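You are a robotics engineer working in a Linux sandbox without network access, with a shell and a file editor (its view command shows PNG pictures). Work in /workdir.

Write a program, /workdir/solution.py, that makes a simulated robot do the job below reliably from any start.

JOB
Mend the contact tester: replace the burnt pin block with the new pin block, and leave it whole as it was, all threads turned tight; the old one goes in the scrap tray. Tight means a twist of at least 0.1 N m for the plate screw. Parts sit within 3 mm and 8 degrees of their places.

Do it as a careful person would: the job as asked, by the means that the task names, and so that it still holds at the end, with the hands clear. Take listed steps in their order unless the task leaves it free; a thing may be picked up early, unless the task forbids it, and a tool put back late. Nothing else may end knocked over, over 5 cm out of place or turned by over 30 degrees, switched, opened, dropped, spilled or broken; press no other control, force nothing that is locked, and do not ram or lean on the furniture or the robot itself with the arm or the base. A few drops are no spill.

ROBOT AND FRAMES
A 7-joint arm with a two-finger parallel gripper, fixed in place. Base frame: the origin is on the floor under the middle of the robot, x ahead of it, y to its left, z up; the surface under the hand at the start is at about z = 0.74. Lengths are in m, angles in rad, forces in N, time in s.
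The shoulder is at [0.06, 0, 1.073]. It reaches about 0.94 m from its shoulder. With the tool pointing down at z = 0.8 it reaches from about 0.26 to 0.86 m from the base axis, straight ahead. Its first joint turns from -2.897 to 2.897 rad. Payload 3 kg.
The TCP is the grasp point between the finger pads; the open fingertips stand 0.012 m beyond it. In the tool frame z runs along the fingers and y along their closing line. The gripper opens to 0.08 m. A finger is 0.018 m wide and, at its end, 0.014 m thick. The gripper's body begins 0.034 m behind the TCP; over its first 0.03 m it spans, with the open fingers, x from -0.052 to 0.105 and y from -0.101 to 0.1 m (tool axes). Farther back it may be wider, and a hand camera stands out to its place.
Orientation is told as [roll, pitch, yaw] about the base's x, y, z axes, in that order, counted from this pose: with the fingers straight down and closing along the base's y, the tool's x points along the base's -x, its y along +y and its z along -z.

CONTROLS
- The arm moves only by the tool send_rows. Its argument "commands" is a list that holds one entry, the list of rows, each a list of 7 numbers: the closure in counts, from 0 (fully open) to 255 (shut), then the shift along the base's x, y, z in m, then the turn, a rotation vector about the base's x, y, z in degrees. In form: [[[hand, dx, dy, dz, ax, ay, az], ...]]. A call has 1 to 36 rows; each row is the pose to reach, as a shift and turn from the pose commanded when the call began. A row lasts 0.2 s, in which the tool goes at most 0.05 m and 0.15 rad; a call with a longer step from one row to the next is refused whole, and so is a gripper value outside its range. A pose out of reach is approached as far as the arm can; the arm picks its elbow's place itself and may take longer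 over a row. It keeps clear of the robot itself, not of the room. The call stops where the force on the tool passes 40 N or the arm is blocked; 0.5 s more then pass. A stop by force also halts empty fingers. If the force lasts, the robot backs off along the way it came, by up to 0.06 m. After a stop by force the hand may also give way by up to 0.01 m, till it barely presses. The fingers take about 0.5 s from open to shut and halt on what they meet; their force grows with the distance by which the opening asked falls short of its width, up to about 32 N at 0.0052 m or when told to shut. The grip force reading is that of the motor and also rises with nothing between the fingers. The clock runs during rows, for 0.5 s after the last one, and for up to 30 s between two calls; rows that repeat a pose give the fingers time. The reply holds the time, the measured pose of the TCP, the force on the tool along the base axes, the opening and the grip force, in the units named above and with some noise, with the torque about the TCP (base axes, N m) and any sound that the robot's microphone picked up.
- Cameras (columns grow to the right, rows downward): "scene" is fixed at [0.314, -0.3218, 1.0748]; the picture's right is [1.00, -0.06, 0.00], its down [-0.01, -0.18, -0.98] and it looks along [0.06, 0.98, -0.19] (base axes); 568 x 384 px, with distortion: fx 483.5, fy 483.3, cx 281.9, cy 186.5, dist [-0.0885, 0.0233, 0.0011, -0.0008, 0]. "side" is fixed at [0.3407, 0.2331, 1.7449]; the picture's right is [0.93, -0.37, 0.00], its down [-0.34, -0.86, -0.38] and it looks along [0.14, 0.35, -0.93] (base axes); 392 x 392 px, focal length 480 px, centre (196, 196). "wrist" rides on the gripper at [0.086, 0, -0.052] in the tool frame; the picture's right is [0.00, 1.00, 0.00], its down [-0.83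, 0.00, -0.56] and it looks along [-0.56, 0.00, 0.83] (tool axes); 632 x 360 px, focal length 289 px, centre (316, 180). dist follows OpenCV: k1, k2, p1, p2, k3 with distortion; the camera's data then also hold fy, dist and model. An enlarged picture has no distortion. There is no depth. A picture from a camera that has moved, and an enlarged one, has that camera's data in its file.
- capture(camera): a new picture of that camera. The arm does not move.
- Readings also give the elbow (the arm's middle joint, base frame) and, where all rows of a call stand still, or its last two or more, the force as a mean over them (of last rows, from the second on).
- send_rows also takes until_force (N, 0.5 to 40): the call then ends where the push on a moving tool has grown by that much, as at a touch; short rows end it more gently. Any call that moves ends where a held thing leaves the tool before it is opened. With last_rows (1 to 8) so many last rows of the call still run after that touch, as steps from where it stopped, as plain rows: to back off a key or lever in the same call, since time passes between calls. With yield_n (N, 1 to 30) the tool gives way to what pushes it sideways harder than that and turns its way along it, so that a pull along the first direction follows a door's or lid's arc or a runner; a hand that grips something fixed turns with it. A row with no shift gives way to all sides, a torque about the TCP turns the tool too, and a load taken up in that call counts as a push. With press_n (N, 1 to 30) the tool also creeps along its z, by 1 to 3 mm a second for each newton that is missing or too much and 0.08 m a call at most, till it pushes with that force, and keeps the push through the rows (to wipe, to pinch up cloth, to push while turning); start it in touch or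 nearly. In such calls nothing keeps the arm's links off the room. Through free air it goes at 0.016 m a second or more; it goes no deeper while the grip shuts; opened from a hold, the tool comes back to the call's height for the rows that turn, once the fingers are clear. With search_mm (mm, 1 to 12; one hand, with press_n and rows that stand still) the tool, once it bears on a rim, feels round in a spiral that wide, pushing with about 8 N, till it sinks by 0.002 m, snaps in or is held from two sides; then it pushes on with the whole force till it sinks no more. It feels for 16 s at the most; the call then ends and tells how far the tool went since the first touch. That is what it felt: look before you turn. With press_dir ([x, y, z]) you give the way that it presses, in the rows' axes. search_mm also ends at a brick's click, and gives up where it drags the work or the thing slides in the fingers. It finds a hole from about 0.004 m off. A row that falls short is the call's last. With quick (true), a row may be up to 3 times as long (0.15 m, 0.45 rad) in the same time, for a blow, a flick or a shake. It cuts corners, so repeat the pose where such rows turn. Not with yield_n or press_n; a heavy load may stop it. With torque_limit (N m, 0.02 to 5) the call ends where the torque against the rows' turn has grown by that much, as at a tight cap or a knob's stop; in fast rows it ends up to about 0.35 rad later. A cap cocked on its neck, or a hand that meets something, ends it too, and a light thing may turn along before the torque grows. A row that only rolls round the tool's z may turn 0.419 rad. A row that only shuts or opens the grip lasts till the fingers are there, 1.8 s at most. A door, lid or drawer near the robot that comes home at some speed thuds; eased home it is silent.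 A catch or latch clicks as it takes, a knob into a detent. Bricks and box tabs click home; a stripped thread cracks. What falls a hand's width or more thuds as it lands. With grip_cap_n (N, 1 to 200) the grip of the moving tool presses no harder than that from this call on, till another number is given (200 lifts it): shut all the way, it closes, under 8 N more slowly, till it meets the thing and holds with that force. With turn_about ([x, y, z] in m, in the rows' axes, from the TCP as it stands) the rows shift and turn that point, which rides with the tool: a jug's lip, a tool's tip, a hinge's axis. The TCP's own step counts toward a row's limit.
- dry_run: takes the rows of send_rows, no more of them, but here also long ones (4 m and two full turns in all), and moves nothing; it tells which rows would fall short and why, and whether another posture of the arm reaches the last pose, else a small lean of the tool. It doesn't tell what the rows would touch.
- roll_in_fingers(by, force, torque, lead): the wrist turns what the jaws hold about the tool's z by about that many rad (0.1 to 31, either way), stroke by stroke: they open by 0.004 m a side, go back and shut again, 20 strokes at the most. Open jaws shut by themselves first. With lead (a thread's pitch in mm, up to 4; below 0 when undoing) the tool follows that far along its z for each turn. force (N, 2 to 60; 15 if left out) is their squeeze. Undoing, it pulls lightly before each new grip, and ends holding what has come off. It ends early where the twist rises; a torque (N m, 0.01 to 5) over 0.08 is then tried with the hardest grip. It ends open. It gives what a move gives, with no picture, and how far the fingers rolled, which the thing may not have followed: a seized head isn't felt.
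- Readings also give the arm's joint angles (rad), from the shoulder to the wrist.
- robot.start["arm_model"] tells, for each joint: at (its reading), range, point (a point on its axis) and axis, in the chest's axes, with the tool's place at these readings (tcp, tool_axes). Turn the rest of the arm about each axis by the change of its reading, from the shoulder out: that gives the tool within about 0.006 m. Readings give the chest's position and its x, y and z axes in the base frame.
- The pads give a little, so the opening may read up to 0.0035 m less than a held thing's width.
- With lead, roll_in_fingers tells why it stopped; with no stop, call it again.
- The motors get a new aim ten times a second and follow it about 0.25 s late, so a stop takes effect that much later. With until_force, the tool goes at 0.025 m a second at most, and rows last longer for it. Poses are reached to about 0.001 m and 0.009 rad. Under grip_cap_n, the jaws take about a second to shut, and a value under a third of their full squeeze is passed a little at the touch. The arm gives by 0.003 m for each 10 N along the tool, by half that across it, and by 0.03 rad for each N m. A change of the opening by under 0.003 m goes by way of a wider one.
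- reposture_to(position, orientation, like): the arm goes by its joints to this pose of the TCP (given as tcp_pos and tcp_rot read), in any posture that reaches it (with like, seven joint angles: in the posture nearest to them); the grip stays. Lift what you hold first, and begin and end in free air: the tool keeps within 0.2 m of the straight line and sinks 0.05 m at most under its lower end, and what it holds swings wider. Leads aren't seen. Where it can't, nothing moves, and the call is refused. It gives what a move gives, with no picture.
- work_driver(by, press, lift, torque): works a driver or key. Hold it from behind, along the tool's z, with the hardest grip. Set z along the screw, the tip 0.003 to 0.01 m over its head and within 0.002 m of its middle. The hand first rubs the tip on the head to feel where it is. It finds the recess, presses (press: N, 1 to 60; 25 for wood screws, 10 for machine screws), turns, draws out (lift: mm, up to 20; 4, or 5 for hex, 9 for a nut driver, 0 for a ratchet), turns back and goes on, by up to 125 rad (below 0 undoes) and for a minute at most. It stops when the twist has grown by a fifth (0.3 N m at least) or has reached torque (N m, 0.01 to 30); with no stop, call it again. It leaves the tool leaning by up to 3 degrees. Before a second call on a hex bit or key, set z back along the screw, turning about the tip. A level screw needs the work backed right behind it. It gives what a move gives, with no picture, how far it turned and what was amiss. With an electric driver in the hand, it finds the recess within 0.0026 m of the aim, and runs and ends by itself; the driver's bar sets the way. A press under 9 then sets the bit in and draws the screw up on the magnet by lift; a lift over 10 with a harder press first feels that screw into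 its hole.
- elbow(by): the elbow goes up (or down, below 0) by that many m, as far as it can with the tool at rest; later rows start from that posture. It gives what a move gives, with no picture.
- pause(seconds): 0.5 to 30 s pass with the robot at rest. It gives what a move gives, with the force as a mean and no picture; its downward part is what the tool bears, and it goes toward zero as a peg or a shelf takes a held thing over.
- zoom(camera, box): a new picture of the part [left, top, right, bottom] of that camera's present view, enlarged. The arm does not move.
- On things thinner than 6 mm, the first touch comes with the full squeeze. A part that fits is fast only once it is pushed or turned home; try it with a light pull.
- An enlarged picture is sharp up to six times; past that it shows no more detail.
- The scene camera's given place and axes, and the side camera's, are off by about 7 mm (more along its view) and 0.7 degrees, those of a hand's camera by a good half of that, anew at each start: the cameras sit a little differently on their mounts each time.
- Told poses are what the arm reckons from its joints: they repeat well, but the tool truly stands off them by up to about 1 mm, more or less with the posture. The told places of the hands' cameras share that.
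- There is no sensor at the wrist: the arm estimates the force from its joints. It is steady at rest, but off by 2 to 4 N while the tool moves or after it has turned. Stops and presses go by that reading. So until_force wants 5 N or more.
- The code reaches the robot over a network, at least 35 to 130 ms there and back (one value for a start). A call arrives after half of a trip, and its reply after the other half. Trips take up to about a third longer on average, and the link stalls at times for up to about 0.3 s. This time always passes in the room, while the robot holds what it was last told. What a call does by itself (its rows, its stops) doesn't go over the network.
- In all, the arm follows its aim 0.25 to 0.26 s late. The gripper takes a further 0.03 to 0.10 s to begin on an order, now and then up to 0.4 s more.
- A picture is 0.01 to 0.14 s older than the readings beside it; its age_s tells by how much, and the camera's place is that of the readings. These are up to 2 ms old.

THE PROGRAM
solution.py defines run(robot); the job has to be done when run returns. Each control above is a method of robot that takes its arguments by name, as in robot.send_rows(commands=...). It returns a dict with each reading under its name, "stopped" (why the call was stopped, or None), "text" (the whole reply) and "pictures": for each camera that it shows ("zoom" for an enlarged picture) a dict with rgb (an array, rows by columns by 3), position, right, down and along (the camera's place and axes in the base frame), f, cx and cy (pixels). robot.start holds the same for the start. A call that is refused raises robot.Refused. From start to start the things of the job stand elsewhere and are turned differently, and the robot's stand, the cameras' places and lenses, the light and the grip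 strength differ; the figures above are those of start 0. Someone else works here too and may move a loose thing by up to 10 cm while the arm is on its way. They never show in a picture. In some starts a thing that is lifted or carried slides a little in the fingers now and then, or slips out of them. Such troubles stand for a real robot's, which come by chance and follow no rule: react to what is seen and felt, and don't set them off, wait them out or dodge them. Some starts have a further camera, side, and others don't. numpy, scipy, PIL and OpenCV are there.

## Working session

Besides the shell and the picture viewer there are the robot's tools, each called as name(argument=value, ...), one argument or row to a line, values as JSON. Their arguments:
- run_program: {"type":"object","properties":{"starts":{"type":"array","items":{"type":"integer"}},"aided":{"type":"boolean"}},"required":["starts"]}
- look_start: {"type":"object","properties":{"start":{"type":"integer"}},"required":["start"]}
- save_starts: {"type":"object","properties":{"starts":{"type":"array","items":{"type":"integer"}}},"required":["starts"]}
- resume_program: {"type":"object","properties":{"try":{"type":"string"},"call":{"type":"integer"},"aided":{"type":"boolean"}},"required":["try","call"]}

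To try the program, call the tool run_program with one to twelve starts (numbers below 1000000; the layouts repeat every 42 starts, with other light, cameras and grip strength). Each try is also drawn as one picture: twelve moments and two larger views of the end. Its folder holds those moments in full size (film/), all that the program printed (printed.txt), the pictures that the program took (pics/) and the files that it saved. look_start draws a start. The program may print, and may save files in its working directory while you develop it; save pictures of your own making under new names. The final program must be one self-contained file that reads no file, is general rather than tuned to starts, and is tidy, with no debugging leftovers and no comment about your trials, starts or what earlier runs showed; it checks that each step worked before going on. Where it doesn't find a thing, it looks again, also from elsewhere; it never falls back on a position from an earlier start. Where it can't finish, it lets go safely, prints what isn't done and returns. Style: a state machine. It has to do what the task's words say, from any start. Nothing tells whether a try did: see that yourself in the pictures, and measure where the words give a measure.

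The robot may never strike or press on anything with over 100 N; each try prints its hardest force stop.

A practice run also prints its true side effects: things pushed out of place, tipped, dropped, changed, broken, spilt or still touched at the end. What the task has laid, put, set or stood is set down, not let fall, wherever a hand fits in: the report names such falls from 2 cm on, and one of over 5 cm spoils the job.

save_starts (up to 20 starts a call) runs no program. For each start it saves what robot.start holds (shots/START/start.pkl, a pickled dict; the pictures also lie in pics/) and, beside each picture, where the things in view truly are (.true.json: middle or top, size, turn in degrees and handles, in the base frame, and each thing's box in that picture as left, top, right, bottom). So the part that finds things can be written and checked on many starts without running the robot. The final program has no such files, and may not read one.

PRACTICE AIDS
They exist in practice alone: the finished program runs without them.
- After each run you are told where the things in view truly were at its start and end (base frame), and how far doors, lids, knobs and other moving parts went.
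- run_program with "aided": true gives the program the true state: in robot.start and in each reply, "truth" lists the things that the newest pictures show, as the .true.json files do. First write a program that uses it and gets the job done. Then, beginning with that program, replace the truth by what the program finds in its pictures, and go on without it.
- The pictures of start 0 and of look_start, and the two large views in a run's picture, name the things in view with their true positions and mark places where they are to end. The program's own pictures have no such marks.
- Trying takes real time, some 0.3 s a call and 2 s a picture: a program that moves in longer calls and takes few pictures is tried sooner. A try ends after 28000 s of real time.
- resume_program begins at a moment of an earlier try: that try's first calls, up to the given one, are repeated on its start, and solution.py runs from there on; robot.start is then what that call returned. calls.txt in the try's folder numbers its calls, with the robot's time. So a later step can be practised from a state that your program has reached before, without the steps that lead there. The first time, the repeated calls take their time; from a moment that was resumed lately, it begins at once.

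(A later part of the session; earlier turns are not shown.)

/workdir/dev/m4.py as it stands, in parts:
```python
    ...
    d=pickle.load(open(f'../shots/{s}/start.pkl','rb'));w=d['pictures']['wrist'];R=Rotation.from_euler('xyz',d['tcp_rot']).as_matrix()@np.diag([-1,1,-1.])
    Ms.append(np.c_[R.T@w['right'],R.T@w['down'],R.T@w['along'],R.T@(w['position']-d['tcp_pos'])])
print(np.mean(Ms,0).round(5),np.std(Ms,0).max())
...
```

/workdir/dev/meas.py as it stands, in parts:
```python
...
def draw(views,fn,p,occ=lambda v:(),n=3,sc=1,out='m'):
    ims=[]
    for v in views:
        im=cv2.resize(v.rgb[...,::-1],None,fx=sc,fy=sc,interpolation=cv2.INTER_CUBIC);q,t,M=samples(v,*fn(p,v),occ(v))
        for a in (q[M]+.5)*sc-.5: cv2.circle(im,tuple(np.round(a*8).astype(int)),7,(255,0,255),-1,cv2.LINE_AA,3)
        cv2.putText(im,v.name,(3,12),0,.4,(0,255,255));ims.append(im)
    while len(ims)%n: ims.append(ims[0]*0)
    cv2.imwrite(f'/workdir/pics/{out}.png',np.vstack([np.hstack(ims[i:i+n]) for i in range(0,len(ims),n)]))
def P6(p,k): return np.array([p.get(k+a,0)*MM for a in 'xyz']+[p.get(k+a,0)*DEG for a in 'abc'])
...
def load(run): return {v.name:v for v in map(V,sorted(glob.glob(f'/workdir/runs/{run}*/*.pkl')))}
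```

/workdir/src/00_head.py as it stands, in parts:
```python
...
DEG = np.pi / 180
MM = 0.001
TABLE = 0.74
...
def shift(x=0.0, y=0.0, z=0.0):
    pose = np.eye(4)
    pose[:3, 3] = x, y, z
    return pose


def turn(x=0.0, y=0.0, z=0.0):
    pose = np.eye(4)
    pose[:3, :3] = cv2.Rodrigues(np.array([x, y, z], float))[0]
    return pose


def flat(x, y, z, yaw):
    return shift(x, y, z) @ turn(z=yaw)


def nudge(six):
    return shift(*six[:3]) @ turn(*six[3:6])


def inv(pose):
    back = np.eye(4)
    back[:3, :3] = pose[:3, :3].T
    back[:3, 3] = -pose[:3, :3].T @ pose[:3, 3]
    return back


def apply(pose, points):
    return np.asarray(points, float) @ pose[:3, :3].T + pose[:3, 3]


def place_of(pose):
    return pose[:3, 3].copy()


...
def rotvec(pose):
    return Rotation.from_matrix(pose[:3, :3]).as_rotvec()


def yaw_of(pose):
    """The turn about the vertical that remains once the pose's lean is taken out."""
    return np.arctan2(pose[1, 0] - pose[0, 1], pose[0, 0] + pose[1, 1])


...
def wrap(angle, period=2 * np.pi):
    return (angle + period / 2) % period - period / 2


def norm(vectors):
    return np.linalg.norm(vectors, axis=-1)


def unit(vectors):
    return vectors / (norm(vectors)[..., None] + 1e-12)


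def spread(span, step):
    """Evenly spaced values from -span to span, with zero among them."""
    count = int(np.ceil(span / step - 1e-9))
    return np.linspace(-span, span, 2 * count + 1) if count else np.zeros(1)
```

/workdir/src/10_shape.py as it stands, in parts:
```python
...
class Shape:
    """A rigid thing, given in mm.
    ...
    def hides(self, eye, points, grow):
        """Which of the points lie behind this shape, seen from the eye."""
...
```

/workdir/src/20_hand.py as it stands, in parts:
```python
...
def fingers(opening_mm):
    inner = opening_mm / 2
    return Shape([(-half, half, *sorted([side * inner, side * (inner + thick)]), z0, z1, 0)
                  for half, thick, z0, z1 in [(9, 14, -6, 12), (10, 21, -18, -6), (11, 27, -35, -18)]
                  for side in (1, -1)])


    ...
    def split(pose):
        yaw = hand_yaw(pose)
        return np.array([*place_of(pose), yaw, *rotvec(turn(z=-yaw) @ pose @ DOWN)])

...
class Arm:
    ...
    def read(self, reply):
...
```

run_program(
  starts=[0,5,7,10,18,25,34,39],
  aided=true,
)

```text
start 0: the program ran to its end; ended at 20 s after 16 calls; force stops 0; side effects: none; picture: runs/015_start0/film.png
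truly, at the start (base frame, m): new pin block middle [0.287, 0.607, 0.758], turned 144.0 degrees; keeper plate middle [0.514, 0.578, 0.8], turned -45.0 degrees; brass spacer middle [0.463, 0.629, 0.811], turned -45.0 degrees; brass spacer middle [0.565, 0.527, 0.811], turned -45.0 degrees; nest plate middle [0.514, 0.578, 0.831], turned -45.0 degrees; burnt pin block middle [0.53, 0.561, 0.798], turned -45.0 degrees; scrap tray top [0.613, 0.394, 0.744], turned -49.0 degrees
truly, at the end (base frame, m): new pin block middle [0.287, 0.607, 0.758], turned 144.0 degrees; keeper plate middle [0.514, 0.578, 0.8], turned -45.0 degrees; brass spacer middle [0.463, 0.629, 0.811], turned -45.0 degrees; brass spacer middle [0.565, 0.527, 0.811], turned -45.0 degrees; nest plate middle [0.514, 0.578, 0.831], turned -45.0 degrees; plate screw middle [0.463, 0.629, 0.822], turned -45.0 degrees; plate screw middle [0.565, 0.527, 0.822], turned -45.0 degrees; burnt pin block middle [0.53, 0.561, 0.798], turned -45.0 degrees; scrap tray top [0.613, 0.394, 0.744], turned -49.0 degrees; electric cross screwdriver middle [0.706, 0.484, 0.899], turned -45.0 degrees; way bar (green end pushed in: it drives in; red: o middle [0.703, 0.48, 0.848], slid to 0.005 (shut -0.005, open 0.005); electric cross screwdriver shaft middle [0.706, 0.484, 0.795], turned to 0.0 degrees (shut 0.0, open 360.0); scrap tray middle [0.613, 0.394, 0.752], turned -49.0 degrees; screw stand middle [0.397, 0.737, 0.749], turned -45.0 degrees; cross screwdriver middle [0.768, 0.423, 0.841], turned -45.0 degrees; leaflet middle [0.712, 0.792, 0.873], turned -59.0 degrees
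truly, parts that move: way bar (green end pushed in: it drives in; red: o slides from -5 (shut) to 5 (open) mm: 5 at the start, 5 to 5 on the way, 5 at the end; electric cross screwdriver shaft turns from 0 (shut) to 360 (open) degrees: 0 at the start, 0 to 0 on the way, 0 at the end
off None [ 0.1  0.5 -0.9] [ 0.   0.  -0.3]
off None [-1.5 -0.4  0. ] [-0.   0.1  0. ]
real 13.151189088821411 ['stopped', 'text', 'taken', 'truth', 'pictures']

start 5: the program ran to its end; ended at 18 s after 16 calls; force stops 0; side effects: none; picture: runs/015_start5/film.png
truly, at the start (base frame, m): new pin block middle [0.675, 0.515, 0.758], turned 125.0 degrees; keeper plate middle [0.549, 0.472, 0.8], turned -45.0 degrees; brass spacer middle [0.499, 0.523, 0.811], turned -45.0 degrees; nest plate middle [0.549, 0.472, 0.831], turned -45.0 degrees; plate screw middle [0.499, 0.523, 0.822], turned -45.0 degrees; burnt pin block middle [0.566, 0.455, 0.798], turned -45.0 degrees; scrap tray top [0.648, 0.288, 0.744], turned -49.0 degrees; screw stand middle [0.433, 0.631, 0.749], turned -45.0 degrees
truly, at the end (base frame, m): new pin block middle [0.675, 0.515, 0.758], turned 125.0 degrees; keeper plate middle [0.549, 0.472, 0.8], turned -45.0 degrees; brass spacer middle [0.499, 0.523, 0.811], turned -45.0 degrees; nest plate middle [0.549, 0.472, 0.831], turned -45.0 degrees; plate screw middle [0.499, 0.523, 0.822], turned -45.0 degrees; plate screw middle [0.6, 0.421, 0.822], turned -45.0 degrees; burnt pin block middle [0.566, 0.455, 0.798], turned -45.0 degrees; scrap tray top [0.648, 0.288, 0.744], turned -49.0 degrees; electric cross screwdriver middle [0.741, 0.377, 0.899], turned -45.0 degrees; way bar (green end pushed in: it drives in;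 red: o middle [0.738, 0.374, 0.848], slid to 0.005 (shut -0.005, open 0.005); electric cross screwdriver shaft middle [0.742, 0.378, 0.795], turned to 0.0 degrees (shut 0.0, open 360.0); scrap tray middle [0.648, 0.288, 0.752], turned -49.0 degrees; screw stand middle [0.433, 0.631, 0.749], turned -45.0 degrees; cross screwdriver middle [0.803, 0.317, 0.841], turned -45.0 degrees; leaflet middle [0.768, 0.687, 0.873], turned -41.0 degrees
truly, parts that move: way bar (green end pushed in: it drives in; red: o slides from -5 (shut) to 5 (open) mm: 5 at the start, 5 to 5 on the way, 5 at the end; electric cross screwdriver shaft turns from 0 (shut) to 360 (open) degrees: 0 at the start, 0 to 0 on the way, 0 at the end
off None [-0.4  1.1 -0.4] [-0.1 -0.2 -0.3]
off None [ 0.1  1.1 -0.7] [ 0.3 -0.2  0.1]
real 13.695505857467651 ['stopped', 'text', 'taken', 'truth', 'pictures']

start 7: the program ran to its end; ended at 19 s after 16 calls; force stops 0; side effects: none; picture: runs/015_start7/film.png
truly, at the start (base frame, m): new pin block middle [0.43, 0.639, 0.758], turned -157.0 degrees; keeper plate middle [0.514, 0.436, 0.8], turned -45.0 degrees; brass spacer middle [0.463, 0.487, 0.811], turned -45.0 degrees; nest plate middle [0.514, 0.436, 0.831], turned -45.0 degrees; burnt pin block middle [0.531, 0.42, 0.798], turned -45.0 degrees; scrap tray top [0.491, 0.32, 0.744], turned 143.0 degrees; scrap tray middle [0.491, 0.32, 0.752], turned 143.0 degrees
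truly, at the end (base frame, m): new pin block middle [0.43, 0.639, 0.758], turned -157.0 degrees; keeper plate middle [0.514, 0.436, 0.8], turned -45.0 degrees; brass spacer middle [0.463, 0.487, 0.811], turned -45.0 degrees; nest plate middle [0.514, 0.436, 0.831], turned -45.0 degrees; plate screw middle [0.463, 0.487, 0.822], turned -45.0 degrees; plate screw middle [0.565, 0.386, 0.822], turned -45.0 degrees; burnt pin block middle [0.531, 0.42, 0.798], turned -45.0 degrees; scrap tray top [0.491, 0.32, 0.744], turned 143.0 degrees; electric cross screwdriver middle [0.706, 0.342, 0.899], turned -45.0 degrees; way bar (green end pushed in: it drives in; red: o middle [0.703, 0.339, 0.848], slid to 0.005 (shut -0.005, open 0.005); scrap tray middle [0.491, 0.32, 0.752], turned 143.0 degrees; screw stand middle [0.397, 0.596, 0.749], turned -45.0 degrees; cross screwdriver middle [0.768, 0.282, 0.841], turned -45.0 degrees; leaflet middle [0.617, 0.733, 0.873], turned -43.0 degrees
truly, parts that move: way bar (green end pushed in: it drives in; red: o slides from -5 (shut) to 5 (open) mm: 5 at the start, 5 to 5 on the way, 5 at the end; electric cross screwdriver shaft turns from 0 (shut) to 360 (open) degrees: 0 at the start, 0 to 0 on the way, 0 at the end
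off None [ 0.9 -1.  -0.6] [ 0.2 -0.4  0.1]
off None [-0.3 -0.1  0.8] [-0.4  0.5 -0.1]
real 12.972617387771606 ['stopped', 'text', 'taken', 'truth', 'pictures']

start 10: the program ran to its end; ended at 19 s after 16 calls; force stops 0; side effects: none; picture: runs/015_start10/film.png
truly, at the start (base frame, m): new pin block middle [0.267, 0.712, 0.758], turned 42.0 degrees; keeper plate middle [0.479, 0.542, 0.8], turned -45.0 degrees; brass spacer middle [0.428, 0.593, 0.811], turned -45.0 degrees; nest plate middle [0.479, 0.542, 0.831], turned -45.0 degrees; plate screw middle [0.428, 0.593, 0.822], turned -45.0 degrees; plate screw middle [0.53, 0.491, 0.822], turned -45.0 degrees; burnt pin block middle [0.495, 0.526, 0.798], turned -45.0 degrees; scrap tray top [0.306, 0.525, 0.744], turned -140.0 degrees; scrap tray middle [0.306, 0.525, 0.752], turned -140.0 degrees; electric cross screwdriver middle [0.671, 0.448, 0.899], turned -45.0 degrees; way bar (green end pushed in: it drives in; red: o middle [0.667, 0.445, 0.848], slid to 0.005 (shut -0.005, open 0.005); screw stand middle [0.362, 0.701, 0.749], turned -45.0 degrees
truly, at the end (base frame, m): new pin block middle [0.267, 0.712, 0.758], turned 42.0 degrees; keeper plate middle [0.479, 0.542, 0.8], turned -45.0 degrees; brass spacer middle [0.428, 0.593, 0.811], turned -45.0 degrees; nest plate middle [0.479, 0.542, 0.831], turned -45.0 degrees; plate screw middle [0.428, 0.593, 0.822], turned -45.0 degrees; plate screw middle [0.53, 0.491, 0.822], turned -45.0 degrees; burnt pin block middle [0.495, 0.526, 0.798], turned -45.0 degrees; scrap tray top [0.306, 0.525, 0.744], turned -140.0 degrees; electric cross screwdriver middle [0.671, 0.448, 0.899], turned -45.0 degrees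; way bar (green end pushed in: it drives in; red: o middle [0.667, 0.445, 0.848], slid to 0.005 (shut -0.005, open 0.005); scrap tray middle [0.306, 0.525, 0.752], turned -140.0 degrees; screw stand middle [0.362, 0.701, 0.749], turned -45.0 degrees; cross screwdriver middle [0.732, 0.388, 0.841], turned -45.0 degrees; leaflet middle [0.72, 0.732, 0.873], turned -46.0 degrees
truly, parts that move: way bar (green end pushed in: it drives in; red: o slides from -5 (shut) to 5 (open) mm: 5 at the start, 5 to 5 on the way, 5 at the end; electric cross screwdriver shaft turns from 0 (shut) to 360 (open) degrees: 0 at the start, 0 to 0 on the way, 0 at the end
off None [-0.1 -0.1 -1.3] [ 0.  -0.2  0. ]
real 12.180800437927246 ['stopped', 'text', 'taken', 'truth', 'pictures']

start 18: the program ran to its end; ended at 18 s after 16 calls; force stops 0; side effects: none; picture: runs/015_start18/film.png
truly, at the start (base frame, m): new pin block middle [0.564, 0.65, 0.758], turned -91.0 degrees; keeper plate middle [0.514, 0.578, 0.8], turned -45.0 degrees; brass spacer middle [0.463, 0.629, 0.811], turned -45.0 degrees; nest plate middle [0.514, 0.578, 0.831], turned -45.0 degrees; plate screw middle [0.463, 0.629, 0.822], turned -45.0 degrees; plate screw middle [0.565, 0.527, 0.822], turned -45.0 degrees; burnt pin block middle [0.53, 0.561, 0.798], turned -45.0 degrees; scrap tray top [0.613, 0.394, 0.744], turned -49.0 degrees; scrap tray middle [0.613, 0.394, 0.752], turned -49.0 degrees; electric cross screwdriver middle [0.706, 0.484, 0.899], turned -45.0 degrees; way bar (green end pushed in: it drives in; red: o middle [0.703, 0.48, 0.848], slid to 0.005 (shut -0.005, open 0.005); cross screwdriver middle [0.768, 0.423, 0.841], turned -45.0 degrees
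truly, at the end (base frame, m): new pin block middle [0.564, 0.65, 0.758], turned -91.0 degrees; keeper plate middle [0.514, 0.578, 0.8], turned -45.0 degrees; brass spacer middle [0.463, 0.629, 0.811], turned -45.0 degrees; nest plate middle [0.514, 0.578, 0.831], turned -45.0 degrees; plate screw middle [0.463, 0.629, 0.822], turned -45.0 degrees; plate screw middle [0.565, 0.527, 0.822], turned -45.0 degrees; burnt pin block middle [0.53, 0.561, 0.798], turned -45.0 degrees; scrap tray top [0.613, 0.394, 0.744], turned -49.0 degrees; electric cross screwdriver middle [0.706, 0.484, 0.899], turned -45.0 degrees; way bar (green end pushed in: it drives in; red: o middle [0.703, 0.48, 0.848], slid to 0.005 (shut -0.005, open 0.005); electric cross screwdriver shaft middle [0.706, 0.484, 0.795], turned to 0.0 degrees (shut 0.0, open 360.0); scrap tray middle [0.613, 0.394, 0.752], turned -49.0 degrees; screw stand middle [0.397, 0.737, 0.749], turned -45.0 degrees; leaflet middle [0.765, 0.712, 0.873], turned -49.0 degrees; cross screwdriver middle [0.768, 0.423, 0.841], turned -45.0 degrees
truly, parts that move: way bar (green end pushed in: it drives in; red: o slides from -5 (shut) to 5 (open) mm: 5 at the start, 5 to 5 on the way, 5 at the end; electric cross screwdriver shaft turns from 0 (shut) to 360 (open) degrees: 0 at the start, 0 to 0 on the way, 0 at the end
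off None [-0.9 -0.3  0.8] [0.  0.  0.2]
off None [ 0.5  0.7 -0.9] [ 0.2 -0.1 -0.4]
real 11.956858158111572 ['stopped', 'text', 'taken', 'truth', 'pictures']

start 25: the program ran to its end; ended at 20 s after 16 calls; force stops 0; side effects: none; picture: runs/015_start25/film.png
truly, at the start (base frame, m): new pin block middle [0.351, 0.483, 0.758], turned 75.0 degrees; keeper plate middle [0.372, 0.578, 0.8], turned -45.0 degrees; brass spacer middle [0.321, 0.629, 0.811], turned -45.0 degrees; nest plate middle [0.372, 0.578, 0.831], turned -45.0 degrees; plate screw middle [0.321, 0.629, 0.822], turned -45.0 degrees; burnt pin block middle [0.389, 0.561, 0.798], turned -45.0 degrees; scrap tray top [0.48, 0.44, 0.744], turned -118.0 degrees
truly, at the end (base frame, m): new pin block middle [0.351, 0.483, 0.758], turned 75.0 degrees; keeper plate middle [0.372, 0.578, 0.8], turned -45.0 degrees; brass spacer middle [0.321, 0.629, 0.811], turned -45.0 degrees; nest plate middle [0.372, 0.578, 0.831], turned -45.0 degrees; plate screw middle [0.321, 0.629, 0.822], turned -45.0 degrees; plate screw middle [0.423, 0.527, 0.822], turned -45.0 degrees; burnt pin block middle [0.389, 0.561, 0.798], turned -45.0 degrees; scrap tray top [0.48, 0.44, 0.744], turned -118.0 degrees; electric cross screwdriver middle [0.564, 0.483, 0.899], turned -45.0 degrees; way bar (green end pushed in: it drives in; red: o middle [0.561, 0.48, 0.848], slid to 0.005 (shut -0.005, open 0.005); scrap tray middle [0.48, 0.44, 0.752], turned -118.0 degrees; leaflet middle [0.45, 0.817, 0.873], turned -40.0 degrees; screw stand middle [0.256, 0.737, 0.749], turned -45.0 degrees; cross screwdriver middle [0.626, 0.423, 0.841], turned -45.0 degrees
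truly, parts that move: way bar (green end pushed in: it drives in; red: o slides from -5 (shut) to 5 (open) mm: 5 at the start, 5 to 5 on the way, 5 at the end; electric cross screwdriver shaft turns from 0 (shut) to 360 (open) degrees: 0 at the start, 0 to 0 on the way, 0 at the end
real 13.603664875030518 ['stopped', 'text', 'taken', 'truth', 'pictures']

start 34: the program ran to its end; ended at 18 s after 16 calls; force stops 0; side effects: none; picture: runs/015_start34/film.png
truly, at the start (base frame, m): new pin block middle [0.525, 0.616, 0.758], turned 144.0 degrees; keeper plate middle [0.443, 0.578, 0.8], turned -45.0 degrees; brass spacer middle [0.392, 0.629, 0.811], turned -45.0 degrees; nest plate middle [0.443, 0.578, 0.831], turned -45.0 degrees; plate screw middle [0.392, 0.629, 0.822], turned -45.0 degrees; plate screw middle [0.494, 0.527, 0.822], turned -45.0 degrees; burnt pin block middle [0.46, 0.561, 0.798], turned -45.0 degrees; scrap tray top [0.419, 0.448, 0.744], turned 111.0 degrees; scrap tray middle [0.419, 0.448, 0.752], turned 111.0 degrees
truly, at the end (base frame, m): new pin block middle [0.525, 0.616, 0.758], turned 144.0 degrees; keeper plate middle [0.443, 0.578, 0.8], turned -45.0 degrees; brass spacer middle [0.392, 0.629, 0.811], turned -45.0 degrees; nest plate middle [0.443, 0.578, 0.831], turned -45.0 degrees; plate screw middle [0.392, 0.629, 0.822], turned -45.0 degrees; plate screw middle [0.494, 0.527, 0.822], turned -45.0 degrees; burnt pin block middle [0.46, 0.561, 0.798], turned -45.0 degrees; scrap tray top [0.419, 0.448, 0.744], turned 111.0 degrees; electric cross screwdriver middle [0.635, 0.483, 0.899], turned -45.0 degrees; way bar (green end pushed in: it drives in; red: o middle [0.632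, 0.48, 0.848], slid to 0.005 (shut -0.005, open 0.005); scrap tray middle [0.419, 0.448, 0.752], turned 111.0 degrees; leaflet middle [0.601, 0.752, 0.873], turned -44.0 degrees; screw stand middle [0.327, 0.737, 0.749], turned -45.0 degrees; cross screwdriver middle [0.697, 0.423, 0.841], turned -45.0 degrees
truly, parts that move: way bar (green end pushed in: it drives in; red: o slides from -5 (shut) to 5 (open) mm: 5 at the start, 5 to 5 on the way, 5 at the end; electric cross screwdriver shaft turns from 0 (shut) to 360 (open) degrees: 0 at the start, 0 to 0 on the way, 0 at the end
off None [-0.5  0.9  0.2] [ 0.2 -0.1 -0.3]
off None [-0.2 -0.6 -1.1] [ 0.1 -0.  -0.3]
real 12.127498865127563 ['stopped', 'text', 'taken', 'truth', 'pictures']

start 39: the program ran to its end; ended at 17 s after 16 calls; force stops 0; side effects: none; picture: runs/015_start39/film.png
truly, at the start (base frame, m): new pin block middle [0.5, 0.549, 0.758], turned 113.0 degrees; keeper plate middle [0.585, 0.578, 0.8], turned -45.0 degrees; brass spacer middle [0.534, 0.629, 0.811], turned -45.0 degrees; nest plate middle [0.585, 0.578, 0.831], turned -45.0 degrees; plate screw middle [0.534, 0.629, 0.822], turned -45.0 degrees; plate screw middle [0.636, 0.527, 0.822], turned -45.0 degrees; burnt pin block middle [0.601, 0.561, 0.798], turned -45.0 degrees; scrap tray top [0.674, 0.435, 0.744], turned -134.0 degrees; scrap tray middle [0.674, 0.435, 0.752], turned -134.0 degrees; electric cross screwdriver middle [0.777, 0.483, 0.899], turned -45.0 degrees; screw stand middle [0.468, 0.737, 0.749], turned -45.0 degrees; way bar (green end pushed in: it drives in; red: o middle [0.773, 0.48, 0.848], slid to 0.005 (shut -0.005, open 0.005)
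truly, at the end (base frame, m): new pin block middle [0.5, 0.549, 0.758], turned 113.0 degrees; keeper plate middle [0.585, 0.578, 0.8], turned -45.0 degrees; brass spacer middle [0.534, 0.629, 0.811], turned -45.0 degrees; nest plate middle [0.585, 0.578, 0.831], turned -45.0 degrees; plate screw middle [0.534, 0.629, 0.822], turned -45.0 degrees; plate screw middle [0.636, 0.527, 0.822], turned -45.0 degrees; burnt pin block middle [0.601, 0.561, 0.798], turned -45.0 degrees; scrap tray top [0.674, 0.435, 0.744], turned -134.0 degrees; electric cross screwdriver middle [0.777, 0.483, 0.899], turned -45.0 degrees; way bar (green end pushed in: it drives in; red: o middle [0.773, 0.48, 0.848], slid to 0.005 (shut -0.005, open 0.005); scrap tray middle [0.674, 0.435, 0.752], turned -134.0 degrees; screw stand middle [0.468, 0.737, 0.749], turned -45.0 degrees; cross screwdriver middle [0.838, 0.423, 0.841], turned -45.0 degrees; leaflet middle [0.824, 0.77, 0.873], turned -48.0 degrees
truly, parts that move: way bar (green end pushed in: it drives in; red: o slides from -5 (shut) to 5 (open) mm: 5 at the start, 5 to 5 on the way, 5 at the end; electric cross screwdriver shaft turns from 0 (shut) to 360 (open) degrees: 0 at the start, 0 to 0 on the way, 0 at the end
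off None [0.9 0.  1.1] [ 0.4 -0.1 -0.1]
off None [-0.9 -0.4 -0.8] [-0.1 -0.   0.1]
off None [22.6 -2.4 18.6] [-18.4 -16.7  65.3]
off None [-0.1  0.9  0.4] [ 0.1  0.3 -0.1]
real 13.064732074737549 ['stopped', 'text', 'taken', 'truth', 'pictures']
```

```bash
cd /workdir; python - <<'EOF'
import pickle,glob,cv2,numpy as np
for key,name in(('back','a'),('front','b')):
    ims=[]
    for f in sorted(glob.glob('runs/01[45]_*/all.pkl')):
        d=pickle.load(open(f,'rb')); im=d[key]['picture']['rgb'][...,::-1].copy(); cv2.putText(im,f.split('/')[1],(3,12),0,.4,(0,255,255)); ims.append(im)
    cv2.imwrite(f'pics/{name}.png',np.vstack([np.hstack(ims[i:i+3]) for i in(0,3,6)]))
EOF
```

```text
(no output)
```

View /workdir/pics/a.png

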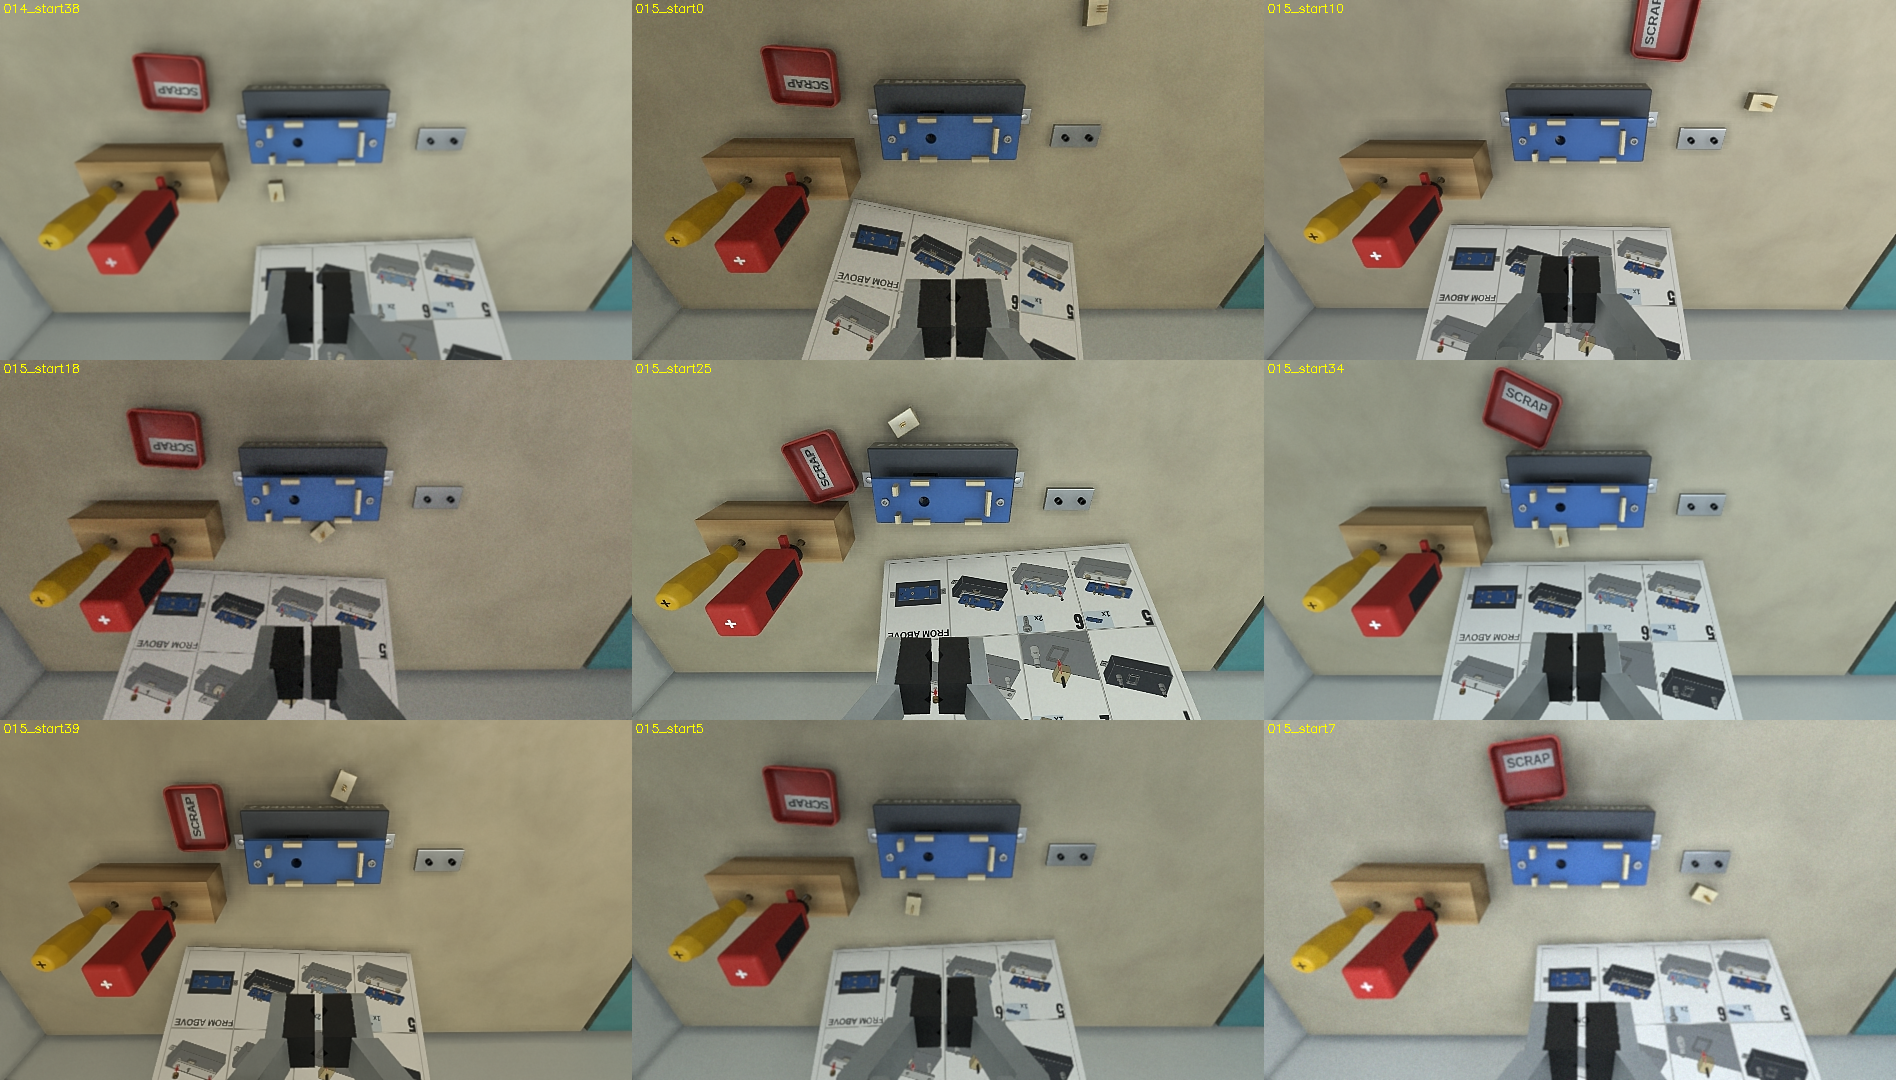

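```bash
cd /workdir
cat > src/30_view.py <<'EOF'
# ---------------------------------------------------------------- pictures

# Each colour is a range of log(red / green) and of log(green / blue), counted from the table's.
COLOURS = {
    "blue": (-3.0, -0.35, -3.0, -0.5),
    "red": (0.6, 4.0, -0.7, 0.5),
    "green": (-4.0, -0.4, 0.0, 3.0),
    "gold": (0.04, 0.6, 0.3, 4.0),
    "brown": (0.1, 0.6, 0.08, 0.8),
    "grey": (-0.3, 0.05, -0.45, -0.12),
}
DIRECTIONS = 12


def chroma(rgb):
    return -np.diff(np.log(rgb + 6), axis=-1)


class View:
    """One picture of the wrist camera, with the poses at which it was taken."""

    def __init__(self, picture, mount, tint, tool, opening):
        self.rgb = cv2.GaussianBlur(np.asarray(picture["rgb"], np.float32), (0, 0), 0.8)
        self.size = np.array(self.rgb.shape[1::-1])
        self.focal = picture["f"]
        self.centre = np.array([picture["cx"], picture["cy"]]) - 0.5
        axes = np.column_stack([picture[name] for name in ("right", "down", "along")])
        self.told = shift(*picture["position"]) @ turn(*rotvec(axes))
        self.pose = self.told @ mount
        self.tint = tint
        self.tool = tool
        self.fingers = fingers(round(opening / MM))

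    def project(self, points):
        local = apply(inv(self.pose), points)
        return self.centre + self.focal * local[..., :2] / np.maximum(local[..., 2:], 1e-3)

    def cast(self, pixels, height):
        """Where the pixels' lines of sight pass a height."""
        slope = (np.asarray(pixels, float) - self.centre) / self.focal
        ray = slope @ self.pose[:3, :2].T + self.pose[:3, 2]
        return place_of(self.pose) + ray * (height - self.pose[2, 3]) / np.minimum(ray[..., 2:], -0.01)

    def shows(self, pixels, border=3):
        return ((pixels >= border) & (pixels <= self.size - 1 - border)).all(-1)

    def index(self, pixels):
        whole = np.clip(np.rint(pixels), 0, self.size - 1).astype(int)
        return whole[..., 1], whole[..., 0]

    def coloured(self, colour):
        tone = chroma(self.rgb) - self.tint
        return ((tone > COLOURS[colour][0::2]) & (tone < COLOURS[colour][1::2])).all(-1)

    def covered(self, bodies, grow):
        """The pixels that the bodies, each a shape and its pose, take up."""
        mask = np.zeros(self.rgb.shape[:2], np.uint8)
        for shape, pose in bodies:
            for box in shape.hulls:
                corners = list(product(*(box.reshape(3, 2) + [-grow, grow])))
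                pixels = np.clip(self.project(apply(pose, corners)), -1e4, 1e4)
                cv2.fillConvexPoly(mask, cv2.convexHull(np.rint(pixels).astype(np.int32)), 1)
        return mask > 0

    @cached_property
    def gradient(self):
        """The strength and the direction of the change of colour at each pixel."""
        gx, gy = (cv2.Sobel(self.rgb, -1, *order, scale=1 / 8) for order in ((1, 0), (0, 1)))
        xx, xy, yy = (cv2.GaussianBlur((a * b).sum(-1), (0, 0), 0.7)
                      for a, b in ((gx, gx), (gx, gy), (gy, gy)))
        return np.sqrt(np.hypot(xx - yy, 2 * xy)), np.arctan2(2 * xy, xx - yy) / 2

    @cached_property
    def grain(self):
        return max(0.5, float(np.percentile(self.gradient[0], 40)))

    @cached_property
    def edges(self):
        strength, angle = self.gradient
        gx, gy = ((strength * part(angle) * 20 / self.grain).astype(np.int16) for part in (np.cos, np.sin))
        return cv2.Canny(gx, gy, 45, 75, L2gradient=True) > 0

    @cached_property
    def edge_distance(self):
        """For each of several directions, how far each pixel is from an edge that runs that way."""
        maps = []
        for angle in np.arange(DIRECTIONS) * np.pi / DIRECTIONS:
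            alike = self.edges & (np.abs(wrap(self.gradient[1] - angle, np.pi)) < 18 * DEG)
            maps.append(cv2.distanceTransform((~alike).astype(np.uint8), cv2.DIST_L2, 3))
        return np.array(maps)

    def outline(self, shape, pose, screens):
        """The edge points of a shape that this picture shows: places, pixels and normals."""
        eye = place_of(self.pose)
        points, tangents = shape.edges(apply(inv(pose), eye))
        points, tangents = apply(pose, points), tangents @ pose[:3, :3].T
        seen = np.flatnonzero(self.shows(self.project(points)))
        for screen, at, grow in [(shape, pose, -0.1 * MM), (self.fingers, self.tool, 0.3 * MM),
                                 *[(*body, -0.3 * MM) for body in screens]]:
            back = inv(at)
            seen = seen[~screen.hides(apply(back, eye), apply(back, points[seen]), grow)]
        pixels = self.project(points[seen])
        along = unit(self.project(points[seen] + tangents[seen] * 1e-4) - pixels)
        return points[seen], pixels, along[:, ::-1] * [-1, 1]

    def edge_offsets(self, pixels, normals, reach):
        """How far along each normal the likeliest edge lies, and whether there is one."""
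        if not len(pixels):
            return np.zeros(0), np.zeros(0, bool)
        steps = np.arange(-reach - 1, reach + 1.1, 0.5)
        across = pixels[:, None] + normals[:, None] * steps[:, None]
        sideways = normals[:, None, ::-1] * [1, -1]
        profile = sum(cv2.remap(self.rgb, (across + side * sideways).astype(np.float32), None,
                                cv2.INTER_CUBIC, borderMode=cv2.BORDER_REPLICATE)
                      for side in (-2.4, -1.2, 0, 1.2, 2.4)) / 5
        slope = norm(profile[:, 2:] - profile[:, :-2])
        before, peak, after, steps = slope[:, :-2], slope[:, 1:-1], slope[:, 2:], steps[2:-2]
        merit = np.sqrt(peak) * np.exp(-1.5 * (steps / reach) ** 2)
        merit *= (peak > before) & (peak >= after) & (peak > 1.8 * self.grain)
        best = np.arange(len(pixels)), merit.argmax(1)
        bend = np.minimum((before - 2 * peak + after)[best], -1e-6)
        return steps[best[1]] + 0.25 * (before - after)[best] / bend, merit[best] > 0

    def support(self, shape, pose, screens):
        """The share of a shape's edges that the picture bears out."""
        _, pixels, normals = self.outline(shape, pose, screens)
        offsets, found = self.edge_offsets(pixels, normals, 3)
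        angle = self.gradient[1][self.index(pixels + normals * offsets[:, None])]
        askew = np.abs(wrap(angle - np.arctan2(normals[:, 1], normals[:, 0]), np.pi))
        facing = len(shape.edges(apply(inv(pose), place_of(self.pose)))[0])
        return (found & (np.abs(offsets) < 1.3) & (askew < 25 * DEG)).sum() / max(len(pixels), facing / 4)

    def search(self, shape, poses, offsets, step, screens):
        """Tries each pose at each offset. Gives each at its best offset, the best first."""
        ranked = []
        for pose in poses:
            points, _, normals = self.outline(shape, pose, screens)
            if len(points) < 8:
                continue
            some = slice(None, None, len(points) // 150 * 2 + 1)
            direction = np.rint(np.arctan2(normals[some, 1], normals[some, 0]) * DIRECTIONS / np.pi)
            pixels = self.project(points[some] + offsets[:, None])
            distance = self.edge_distance[(direction.astype(int) % DIRECTIONS, *self.index(pixels))]
            leeway = 2 + step * self.focal / norm(points.mean(0) - place_of(self.pose))
            score = (np.clip(1 - distance / leeway, 0, 1) * self.shows(pixels)).mean(1)
            ranked.append((score.max(), shift(*offsets[score.argmax()]) @ pose))
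        return [pose for _, pose in sorted(ranked, key=lambda entry: -entry[0])]


def blobs(mask, least):
    """The connected patches of a mask as lists of pixels, the largest first."""
    _, labels, stats, _ = cv2.connectedComponentsWithStats(mask.astype(np.uint8))
    areas = stats[:, cv2.CC_STAT_AREA]
    return [np.argwhere(labels == label)[:, ::-1] for label in np.argsort(-areas)
            if label and areas[label] >= least]


def slack(x=0.0, y=0.0, z=0.0, roll=0.0, pitch=0.0, yaw=0.0):
    """How far a fit may well move a pose, in mm and degrees."""
    return np.array([x * MM, y * MM, z * MM, roll * DEG, pitch * DEG, yaw * DEG])


def fit(views, shape, pose, freedom, screens=(), pivot=None, reaches=(6, 4, 3, 2), mount=slack()):
    """Moves a pose till the shape's edges lie on those in the pictures.

    It moves along and about the pivot's axes. With slack for the mount, the views move too.
    """
    pivot = shift(*place_of(pose)) if pivot is None else pivot
    local, cameras = inv(pivot) @ pose, [view.pose for view in views]
    scale, change = np.concatenate([freedom, mount]), np.zeros(12)
    frame = pivot
    for reach in reaches:
        slopes, misses = [], []
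        for view in views:
            points, pixels, normals = view.outline(shape, frame @ local, screens)
            offsets, found = view.edge_offsets(pixels, normals, reach)
            seen = apply(inv(view.pose), points)
            pull = np.column_stack([normals, -(normals * seen[:, :2]).sum(1) / seen[:, 2]])
            pull *= view.focal / seen[:, 2:]
            push = pull @ (inv(frame) @ view.pose)[:3, :3].T
            slopes.append(np.hstack([push, np.cross(apply(inv(frame), points), push),
                                     -pull, -np.cross(seen, pull)])[found] * scale)
            misses.append(offsets[found])
        slopes, misses, step = np.vstack(slopes), np.concatenate(misses), np.zeros(12)
        for width in np.geomspace(reach, reach / 3, 8):
            weight = (1 + ((misses - slopes @ step) / width) ** 2) ** -2 * (2 / reach) ** 2
            step = np.linalg.solve(slopes.T @ (slopes * weight[:, None]) + np.eye(12),
                                   slopes.T @ (weight * misses) - change)
        change += step
        frame = pivot @ nudge(change[:6] * freedom)
        for view, camera in zip(views, cameras):
            view.pose = camera @ nudge(change[6:] * mount)
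    return frame @ local


EOF
cat > src/40_things.py <<'EOF'
# ---------------------------------------------------------------- the things, in mm

POST_X, POCKET_X = 72, 23.5
KEEPER_Z, SPACER_Z, NEST_Z, POCKET_Z = 56, 64, 78, 40


def both_sides(x0, x1, y0, y1, z0, z1):
    return [(x0, x1, y0, y1, z0, z1, 0), (x0, x1, -y1, -y0, z0, z1, 0)]


def nest_boxes(z):
    return [(-86, 86, -29, 29, z, z + 10, 0), (-59.2, -55.1, -16.1, 16.1, z + 10, z + 19, 0),
            *both_sides(16.1, 38.3, 24.6, 28.7, z + 10, z + 19),
            *both_sides(-50.1, -27.8, 24.6, 28.7, z + 10, z + 19),
            *both_sides(53.3, 59.4, 13, 24.1, z + 10, z + 25)]


def walls(half_x, half_y, thick, z0, z1, x=0):
    return [(x - half_x, x - half_x + thick, -half_y, half_y, z0, z1),
            (x + half_x - thick, x + half_x, -half_y, half_y, z0, z1),
            (x - half_x, x + half_x, -half_y, thick - half_y, z0, z1),
            (x - half_x, x + half_x, half_y - thick, half_y, z0, z1)]


def rim(half_x, half_y, corner, z):
    return [line for side in (1, -1) for line in
            [(corner - half_x, side * half_y, z, half_x - corner, side * half_y, z),
             (side * half_x, corner - half_y, z, side * half_x, half_y - corner, z)]]


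CASE = (-100, 100, -55, 55, 0, 40, 2)
WHOLE_TESTER = Shape([CASE, (-86, 86, -20, 20, KEEPER_Z, SPACER_Z, 0), *nest_boxes(NEST_Z)],
                     rings=[(POCKET_X, 0, 7, NEST_Z + 10, 1)], step=3)
BASE = Shape([CASE],
             rods=[(side * POST_X, 0, *size) for side in (1, -1) for size in [(9, 40, 56), (6, 56, 81.5)]],
             bulk=[*walls(16.5, 22.5, 3.9, 40, 46, POCKET_X), (-118, 118, -10, 10, 0, 7)])
NEST = Shape(nest_boxes(0), rings=[(POCKET_X, 0, 7, 10, 1)],
             bulk=[(x - 5, x + 5, -5, 5, 10, 20) for x in (POST_X, -POST_X)])
KEEPER = Shape([(-86, 86, -20, 20, 0, 8, 0)],
               rings=[(x, 0, radius, z, facing) for z, facing in [(8, 1), (0, -1)]
                      for x, radius in [(POST_X, 6.5), (-POST_X, 6.5), (POCKET_X, 7)]])
SPACER = Shape(rods=[(0, 0, 10, 0, 14)], rings=[(0, 0, 7.2, 14, 1), (0, 0, 7.2, 0, -1)], step=1.5)
BLOCK = Shape([(-12, 12, -18, 18, 0, 16, 1)], bulk=[(-3, 3, -4.5, 4.5, 16, 36)], step=1.5)
TRAY = Shape(lines=[*rim(45, 37.5, 12, 25)], bulk=[*walls(45, 37.5, 3, 0, 25), (-45, 45, -37, 37, 0, 4)])
STAND = Shape([(-36, 36, -18, 18, 0, 8, 1)], rods=[(x, 0, 4.85, 8, 18) for x in (18, -18)])
RACK = Shape([(-52.5, 137.5, -35, 35, 0, 70, 0)], rings=[(0, 0, 5.3, 70, 1)],
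             bulk=[(69, 103, -17, 17, 70, 198)], step=4)
LEAFLET = Shape([(-210, 210, 0, 297, -2, 0, 0)], step=6)
DRIVER = Shape([(-21, 21, -21, 21, 112, 220, 4)], rods=[(0, 0, 14.5, 94, 112), (0, 0, 3.25, 8, 88)],
               bulk=[(-4, 4, -31, 31, 98, 107), (-1, 1, -1, 1, 0, 8)])


EOF
cat > dev/lib.py <<'EOF'
import pickle,glob,time,sys,os
def _src(upto): return ''.join(open(f).read() for f in sorted(glob.glob('/workdir/src/*.py')) if int(os.path.basename(f)[:2])<=upto)
open('/tmp/cat.py','w').write(_src(99)); exec(compile(_src(99),'/tmp/cat.py','exec'))
np.set_printoptions(precision=2,suppress=True,linewidth=200)
def sets():
    for f in sorted(glob.glob('/workdir/runs/01[45]_*/all.pkl')): yield f.split('/')[-2][9:],pickle.load(open(f,'rb'))
def mkview(d,mount=np.eye(4),tint=np.array([.05,.2])): return View(d['picture'],mount,tint,d['tool'],d['opening'])
def six(p): return np.r_[p[:3,3]/MM,rotvec(p)/DEG]
def paint(v,bodies,screens=(),label='',sc=1,mask=None):
    im=v.rgb[...,::-1].clip(0,255).astype(np.uint8).copy()
    if mask is not None: im[mask]=im[mask]//2+np.array([0,127,0],np.uint8)
    im=cv2.resize(im,None,fx=sc,fy=sc,interpolation=cv2.INTER_CUBIC)
    for sh,po in bodies:
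        if po is None: continue
        for a in (v.outline(sh,po,[s for s in screens if s[1] is not po])[1]+.5)*sc-.5: cv2.circle(im,tuple(np.round(a*8).astype(int)),6,(255,0,255),-1,cv2.LINE_AA,3)
    cv2.putText(im,label,(3,12),0,.4,(0,255,255));return im
def sheet(ims,n=3,out='a'):
    ims=list(ims)
    while len(ims)%n: ims.append(ims[0]*0)
    cv2.imwrite(f'/workdir/pics/{out}.png',np.vstack([np.hstack(ims[i:i+n]) for i in range(0,len(ims),n)]))
EOF
cat > dev/t1.py <<'EOF'
from lib import *
def grid(span,step): return np.array([(x,y,0) for x,y in product(spread(span,step),repeat=2)])
res={};ims=[]
for name,d in sets():
    t=time.time()
    for k in ('s45','s0'):
        if k not in d: continue
        v=mkview(d[k]);best=(0,None)
        for b in blobs(v.coloured('blue'),150):
            P=v.cast(b,.828)[:,:2].astype(np.float32); c,(w,h),a=cv2.minAreaRect(P*1000)
            if w<h: w,h,a=h,w,a+90
            if not(130<w<220 and 40<h<100): continue
            poses=[flat(c[0]*MM,c[1]*MM,TABLE,(a+f+e)*DEG) for f in(0,180) for e in(-3,0,3)]
            c=[fit([v],WHOLE_TESTER,p,slack(10,10,8,0,0,5)) for p in v.search(WHOLE_TESTER,poses,grid(.016,.004),.004,())[:4]]
            s=[v.support(WHOLE_TESTER,p,()) for p in c]
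            print(name,k,round(w),round(h),np.array(s),[round(yaw_of(p)/DEG) for p in c])
            best=max([best]+list(zip(s,c)),key=lambda e:e[0])
    T=best[1]
    vs=[mkview(d[k]) for k in [k,'front','back']]
    M=slack(5,5,5,.6,.6,.6);F=slack(20,20,3,0,0,5)
    T=fit(vs,WHOLE_TESTER,T,F,mount=M,reaches=(8,6,4,3,2)); mount=inv(vs[0].told)@vs[0].pose
    print('  ',six(mount),six(inv(d['T'])@T))
    for k in [k for k in d if k.startswith('cal')]:
        v=mkview(d[k],mount);vs.append(v)
        T=fit(vs,WHOLE_TESTER,T,F,mount=M,reaches=(24,16,10,6,3)); mount=inv(v.told)@v.pose
    T=fit(vs,WHOLE_TESTER,T,F,mount=M,reaches=(3,2,2)); mount=inv(v.told)@v.pose
    print('  ',six(mount),six(inv(d['T'])@T),np.array([v.support(WHOLE_TESTER,T,()) for v in vs]),round(time.time()-t,1))
    res[name]=(mount,T); ims.append(paint(vs[3+len(ims)%4],[(WHOLE_TESTER,T)],label=name))
pickle.dump(res,open('/workdir/dev/cal.pkl','wb'));sheet(ims[:6])
EOF
cd dev; python t1.py
```

```text
38 s0 141 62 [0.77 0.76 0.64 0.76] [-90, -90, 90, -90]
   [ 0.56 -2.73 -3.66  0.14 -0.55  0.18] [  0.88  -1.48 739.34   0.     0.    -0.08]
   [ 0.7  -0.6  -3.35  0.18 -0.64  0.22] [  1.6   -0.01 740.2    0.     0.    -0.15] [0.74 0.79 0.69 0.89 0.84 0.82 0.84] 2.3
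0 s45 141 61 [0.85 0.85 0.85 0.68] [-45, -45, -45, 135]Traceback (most recent call last):
  File "/workdir/dev/t1.py", line 19, in <module>
    vs=[mkview(d[k]) for k in [k,'front','back']]
               ~^^^
KeyError: 's0'
```

```bash
cd /workdir/dev; sed -i "s/for k in ('s45','s0'):/for k in [k for k in ('s45','s0') if k in d]:/" t1.py; python t1.py
```

```text
38 s0 141 62 [0.77 0.76 0.64 0.76] [-90, -90, 90, -90]
   [ 0.56 -2.73 -3.66  0.14 -0.55  0.18] [  0.88  -1.48 739.34   0.     0.    -0.08]
   [ 0.7  -0.6  -3.35  0.18 -0.64  0.22] [  1.6   -0.01 740.2    0.     0.    -0.15] [0.74 0.79 0.69 0.89 0.84 0.82 0.84] 2.5
0 s45 141 61 [0.85 0.85 0.85 0.68] [-45, -45, -45, 135]
   [-0.66 -3.11  4.77 -0.42  0.01  0.3 ] [ -2.86  -1.01 738.5    0.     0.     0.02]
   [-1.62 -2.37  4.04 -0.54 -0.04  0.29] [ -1.52  -0.05 740.18   0.     0.     0.04] [0.85 0.83 0.84 0.88 0.88 0.84 0.85 0.86] 2.9
10 s45 139 59 [0.73 0.73 0.59 0.73] [-45, -45, 135, -45]
   [  0.03  -1.36 -10.32  -0.08   0.14  -0.07] [  0.6   -2.79 736.86   0.     0.    -0.09]
   [  3.43   2.13 -11.44  -0.03  -0.05  -0.03] [ -1.3   -0.88 740.05   0.     0.    -0.13] [0.73 0.84 0.82 0.89 0.88 0.86 0.84 0.84] 3.0
18 s45 137 59 [0.83 0.83 0.83 0.68] [-45, -45, -45, 135]
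   [-0.29 -1.59 -2.09  0.04  0.16  0.38] [  1.9   -2.31 739.3    0.     0.    -0.1 ]
   [ 2.54  1.6  -0.89  0.03  0.04  0.28] [ -0.23   0.87 739.82   0.     0.     0.08] [0.82 0.82 0.7  0.89 0.82 0.82 0.82 0.86] 3.0
25 s45 173 59 [0.85 0.85 0.85 0.67] [-45, -45, -45, 135]
   [-0.14 -2.82  2.34 -0.28  0.39 -0.05] [  3.41   0.49 738.99   0.     0.    -0.03]
   [ 3.58 -1.25  1.06 -0.11  0.42 -0.02] [ -0.6    0.31 740.57   0.     0.    -0.03] [0.86 0.82 0.83 0.91 0.9  0.89 0.73 0.89] 3.1
34 s45 169 62 [0.77 0.77 0.61 0.61] [-45, -45, 135, 135]
   [-0.34 -4.86 -8.36  0.74 -0.04 -0.07] [  3.43  -1.82 737.72   0.     0.    -0.02]
   [ 1.74 -2.   -8.71  0.66 -0.   -0.06] [  1.07   0.91 739.84   0.     0.    -0.06] [0.76 0.85 0.77 0.89 0.86 0.84 0.82 0.82] 2.9
39 s45 137 61 [0.82 0.82 0.82 0.67] [-44, -44, -44, 136]
   [-0.04 -2.98 -2.1  -0.11 -0.07  0.41] [  0.94  -1.61 740.06   0.     0.    -0.08]
   [-1.36 -0.58 -1.83  0.11  0.2   0.45] [  0.3   -1.   740.39   0.     0.    -0.17] [0.81 0.82 0.81 0.88 0.87 0.87 0.87 0.86] 2.6
5 s45 135 60 [0.82 0.82 0.82 0.67] [-45, -45, -45, 135]
   [-0.6  -2.27 -4.65 -0.62  0.52 -0.14] [  1.32  -3.36 737.19   0.     0.     0.05]
   [ 0.22  2.64 -4.7  -0.56  0.44 -0.15] [  1.08   0.34 739.46   0.     0.     0.13] [0.81 0.82 0.74 0.88 0.82 0.82 0.73 0.8 ] 2.3
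7 s45 173 62 [0.73 0.73 0.72 0.61] [-45, -45, -45, 135]
   [-0.91 -1.72  5.35 -0.24  0.07 -0.34] [ -0.06   2.46 738.5    0.     0.     0.09]
   [-1.19 -2.7   3.54 -0.19 -0.02 -0.27] [  0.94   0.32 740.45   0.     0.     0.04] [0.72 0.77 0.71 0.85 0.8  0.83 0.81 0.83] 2.5
```

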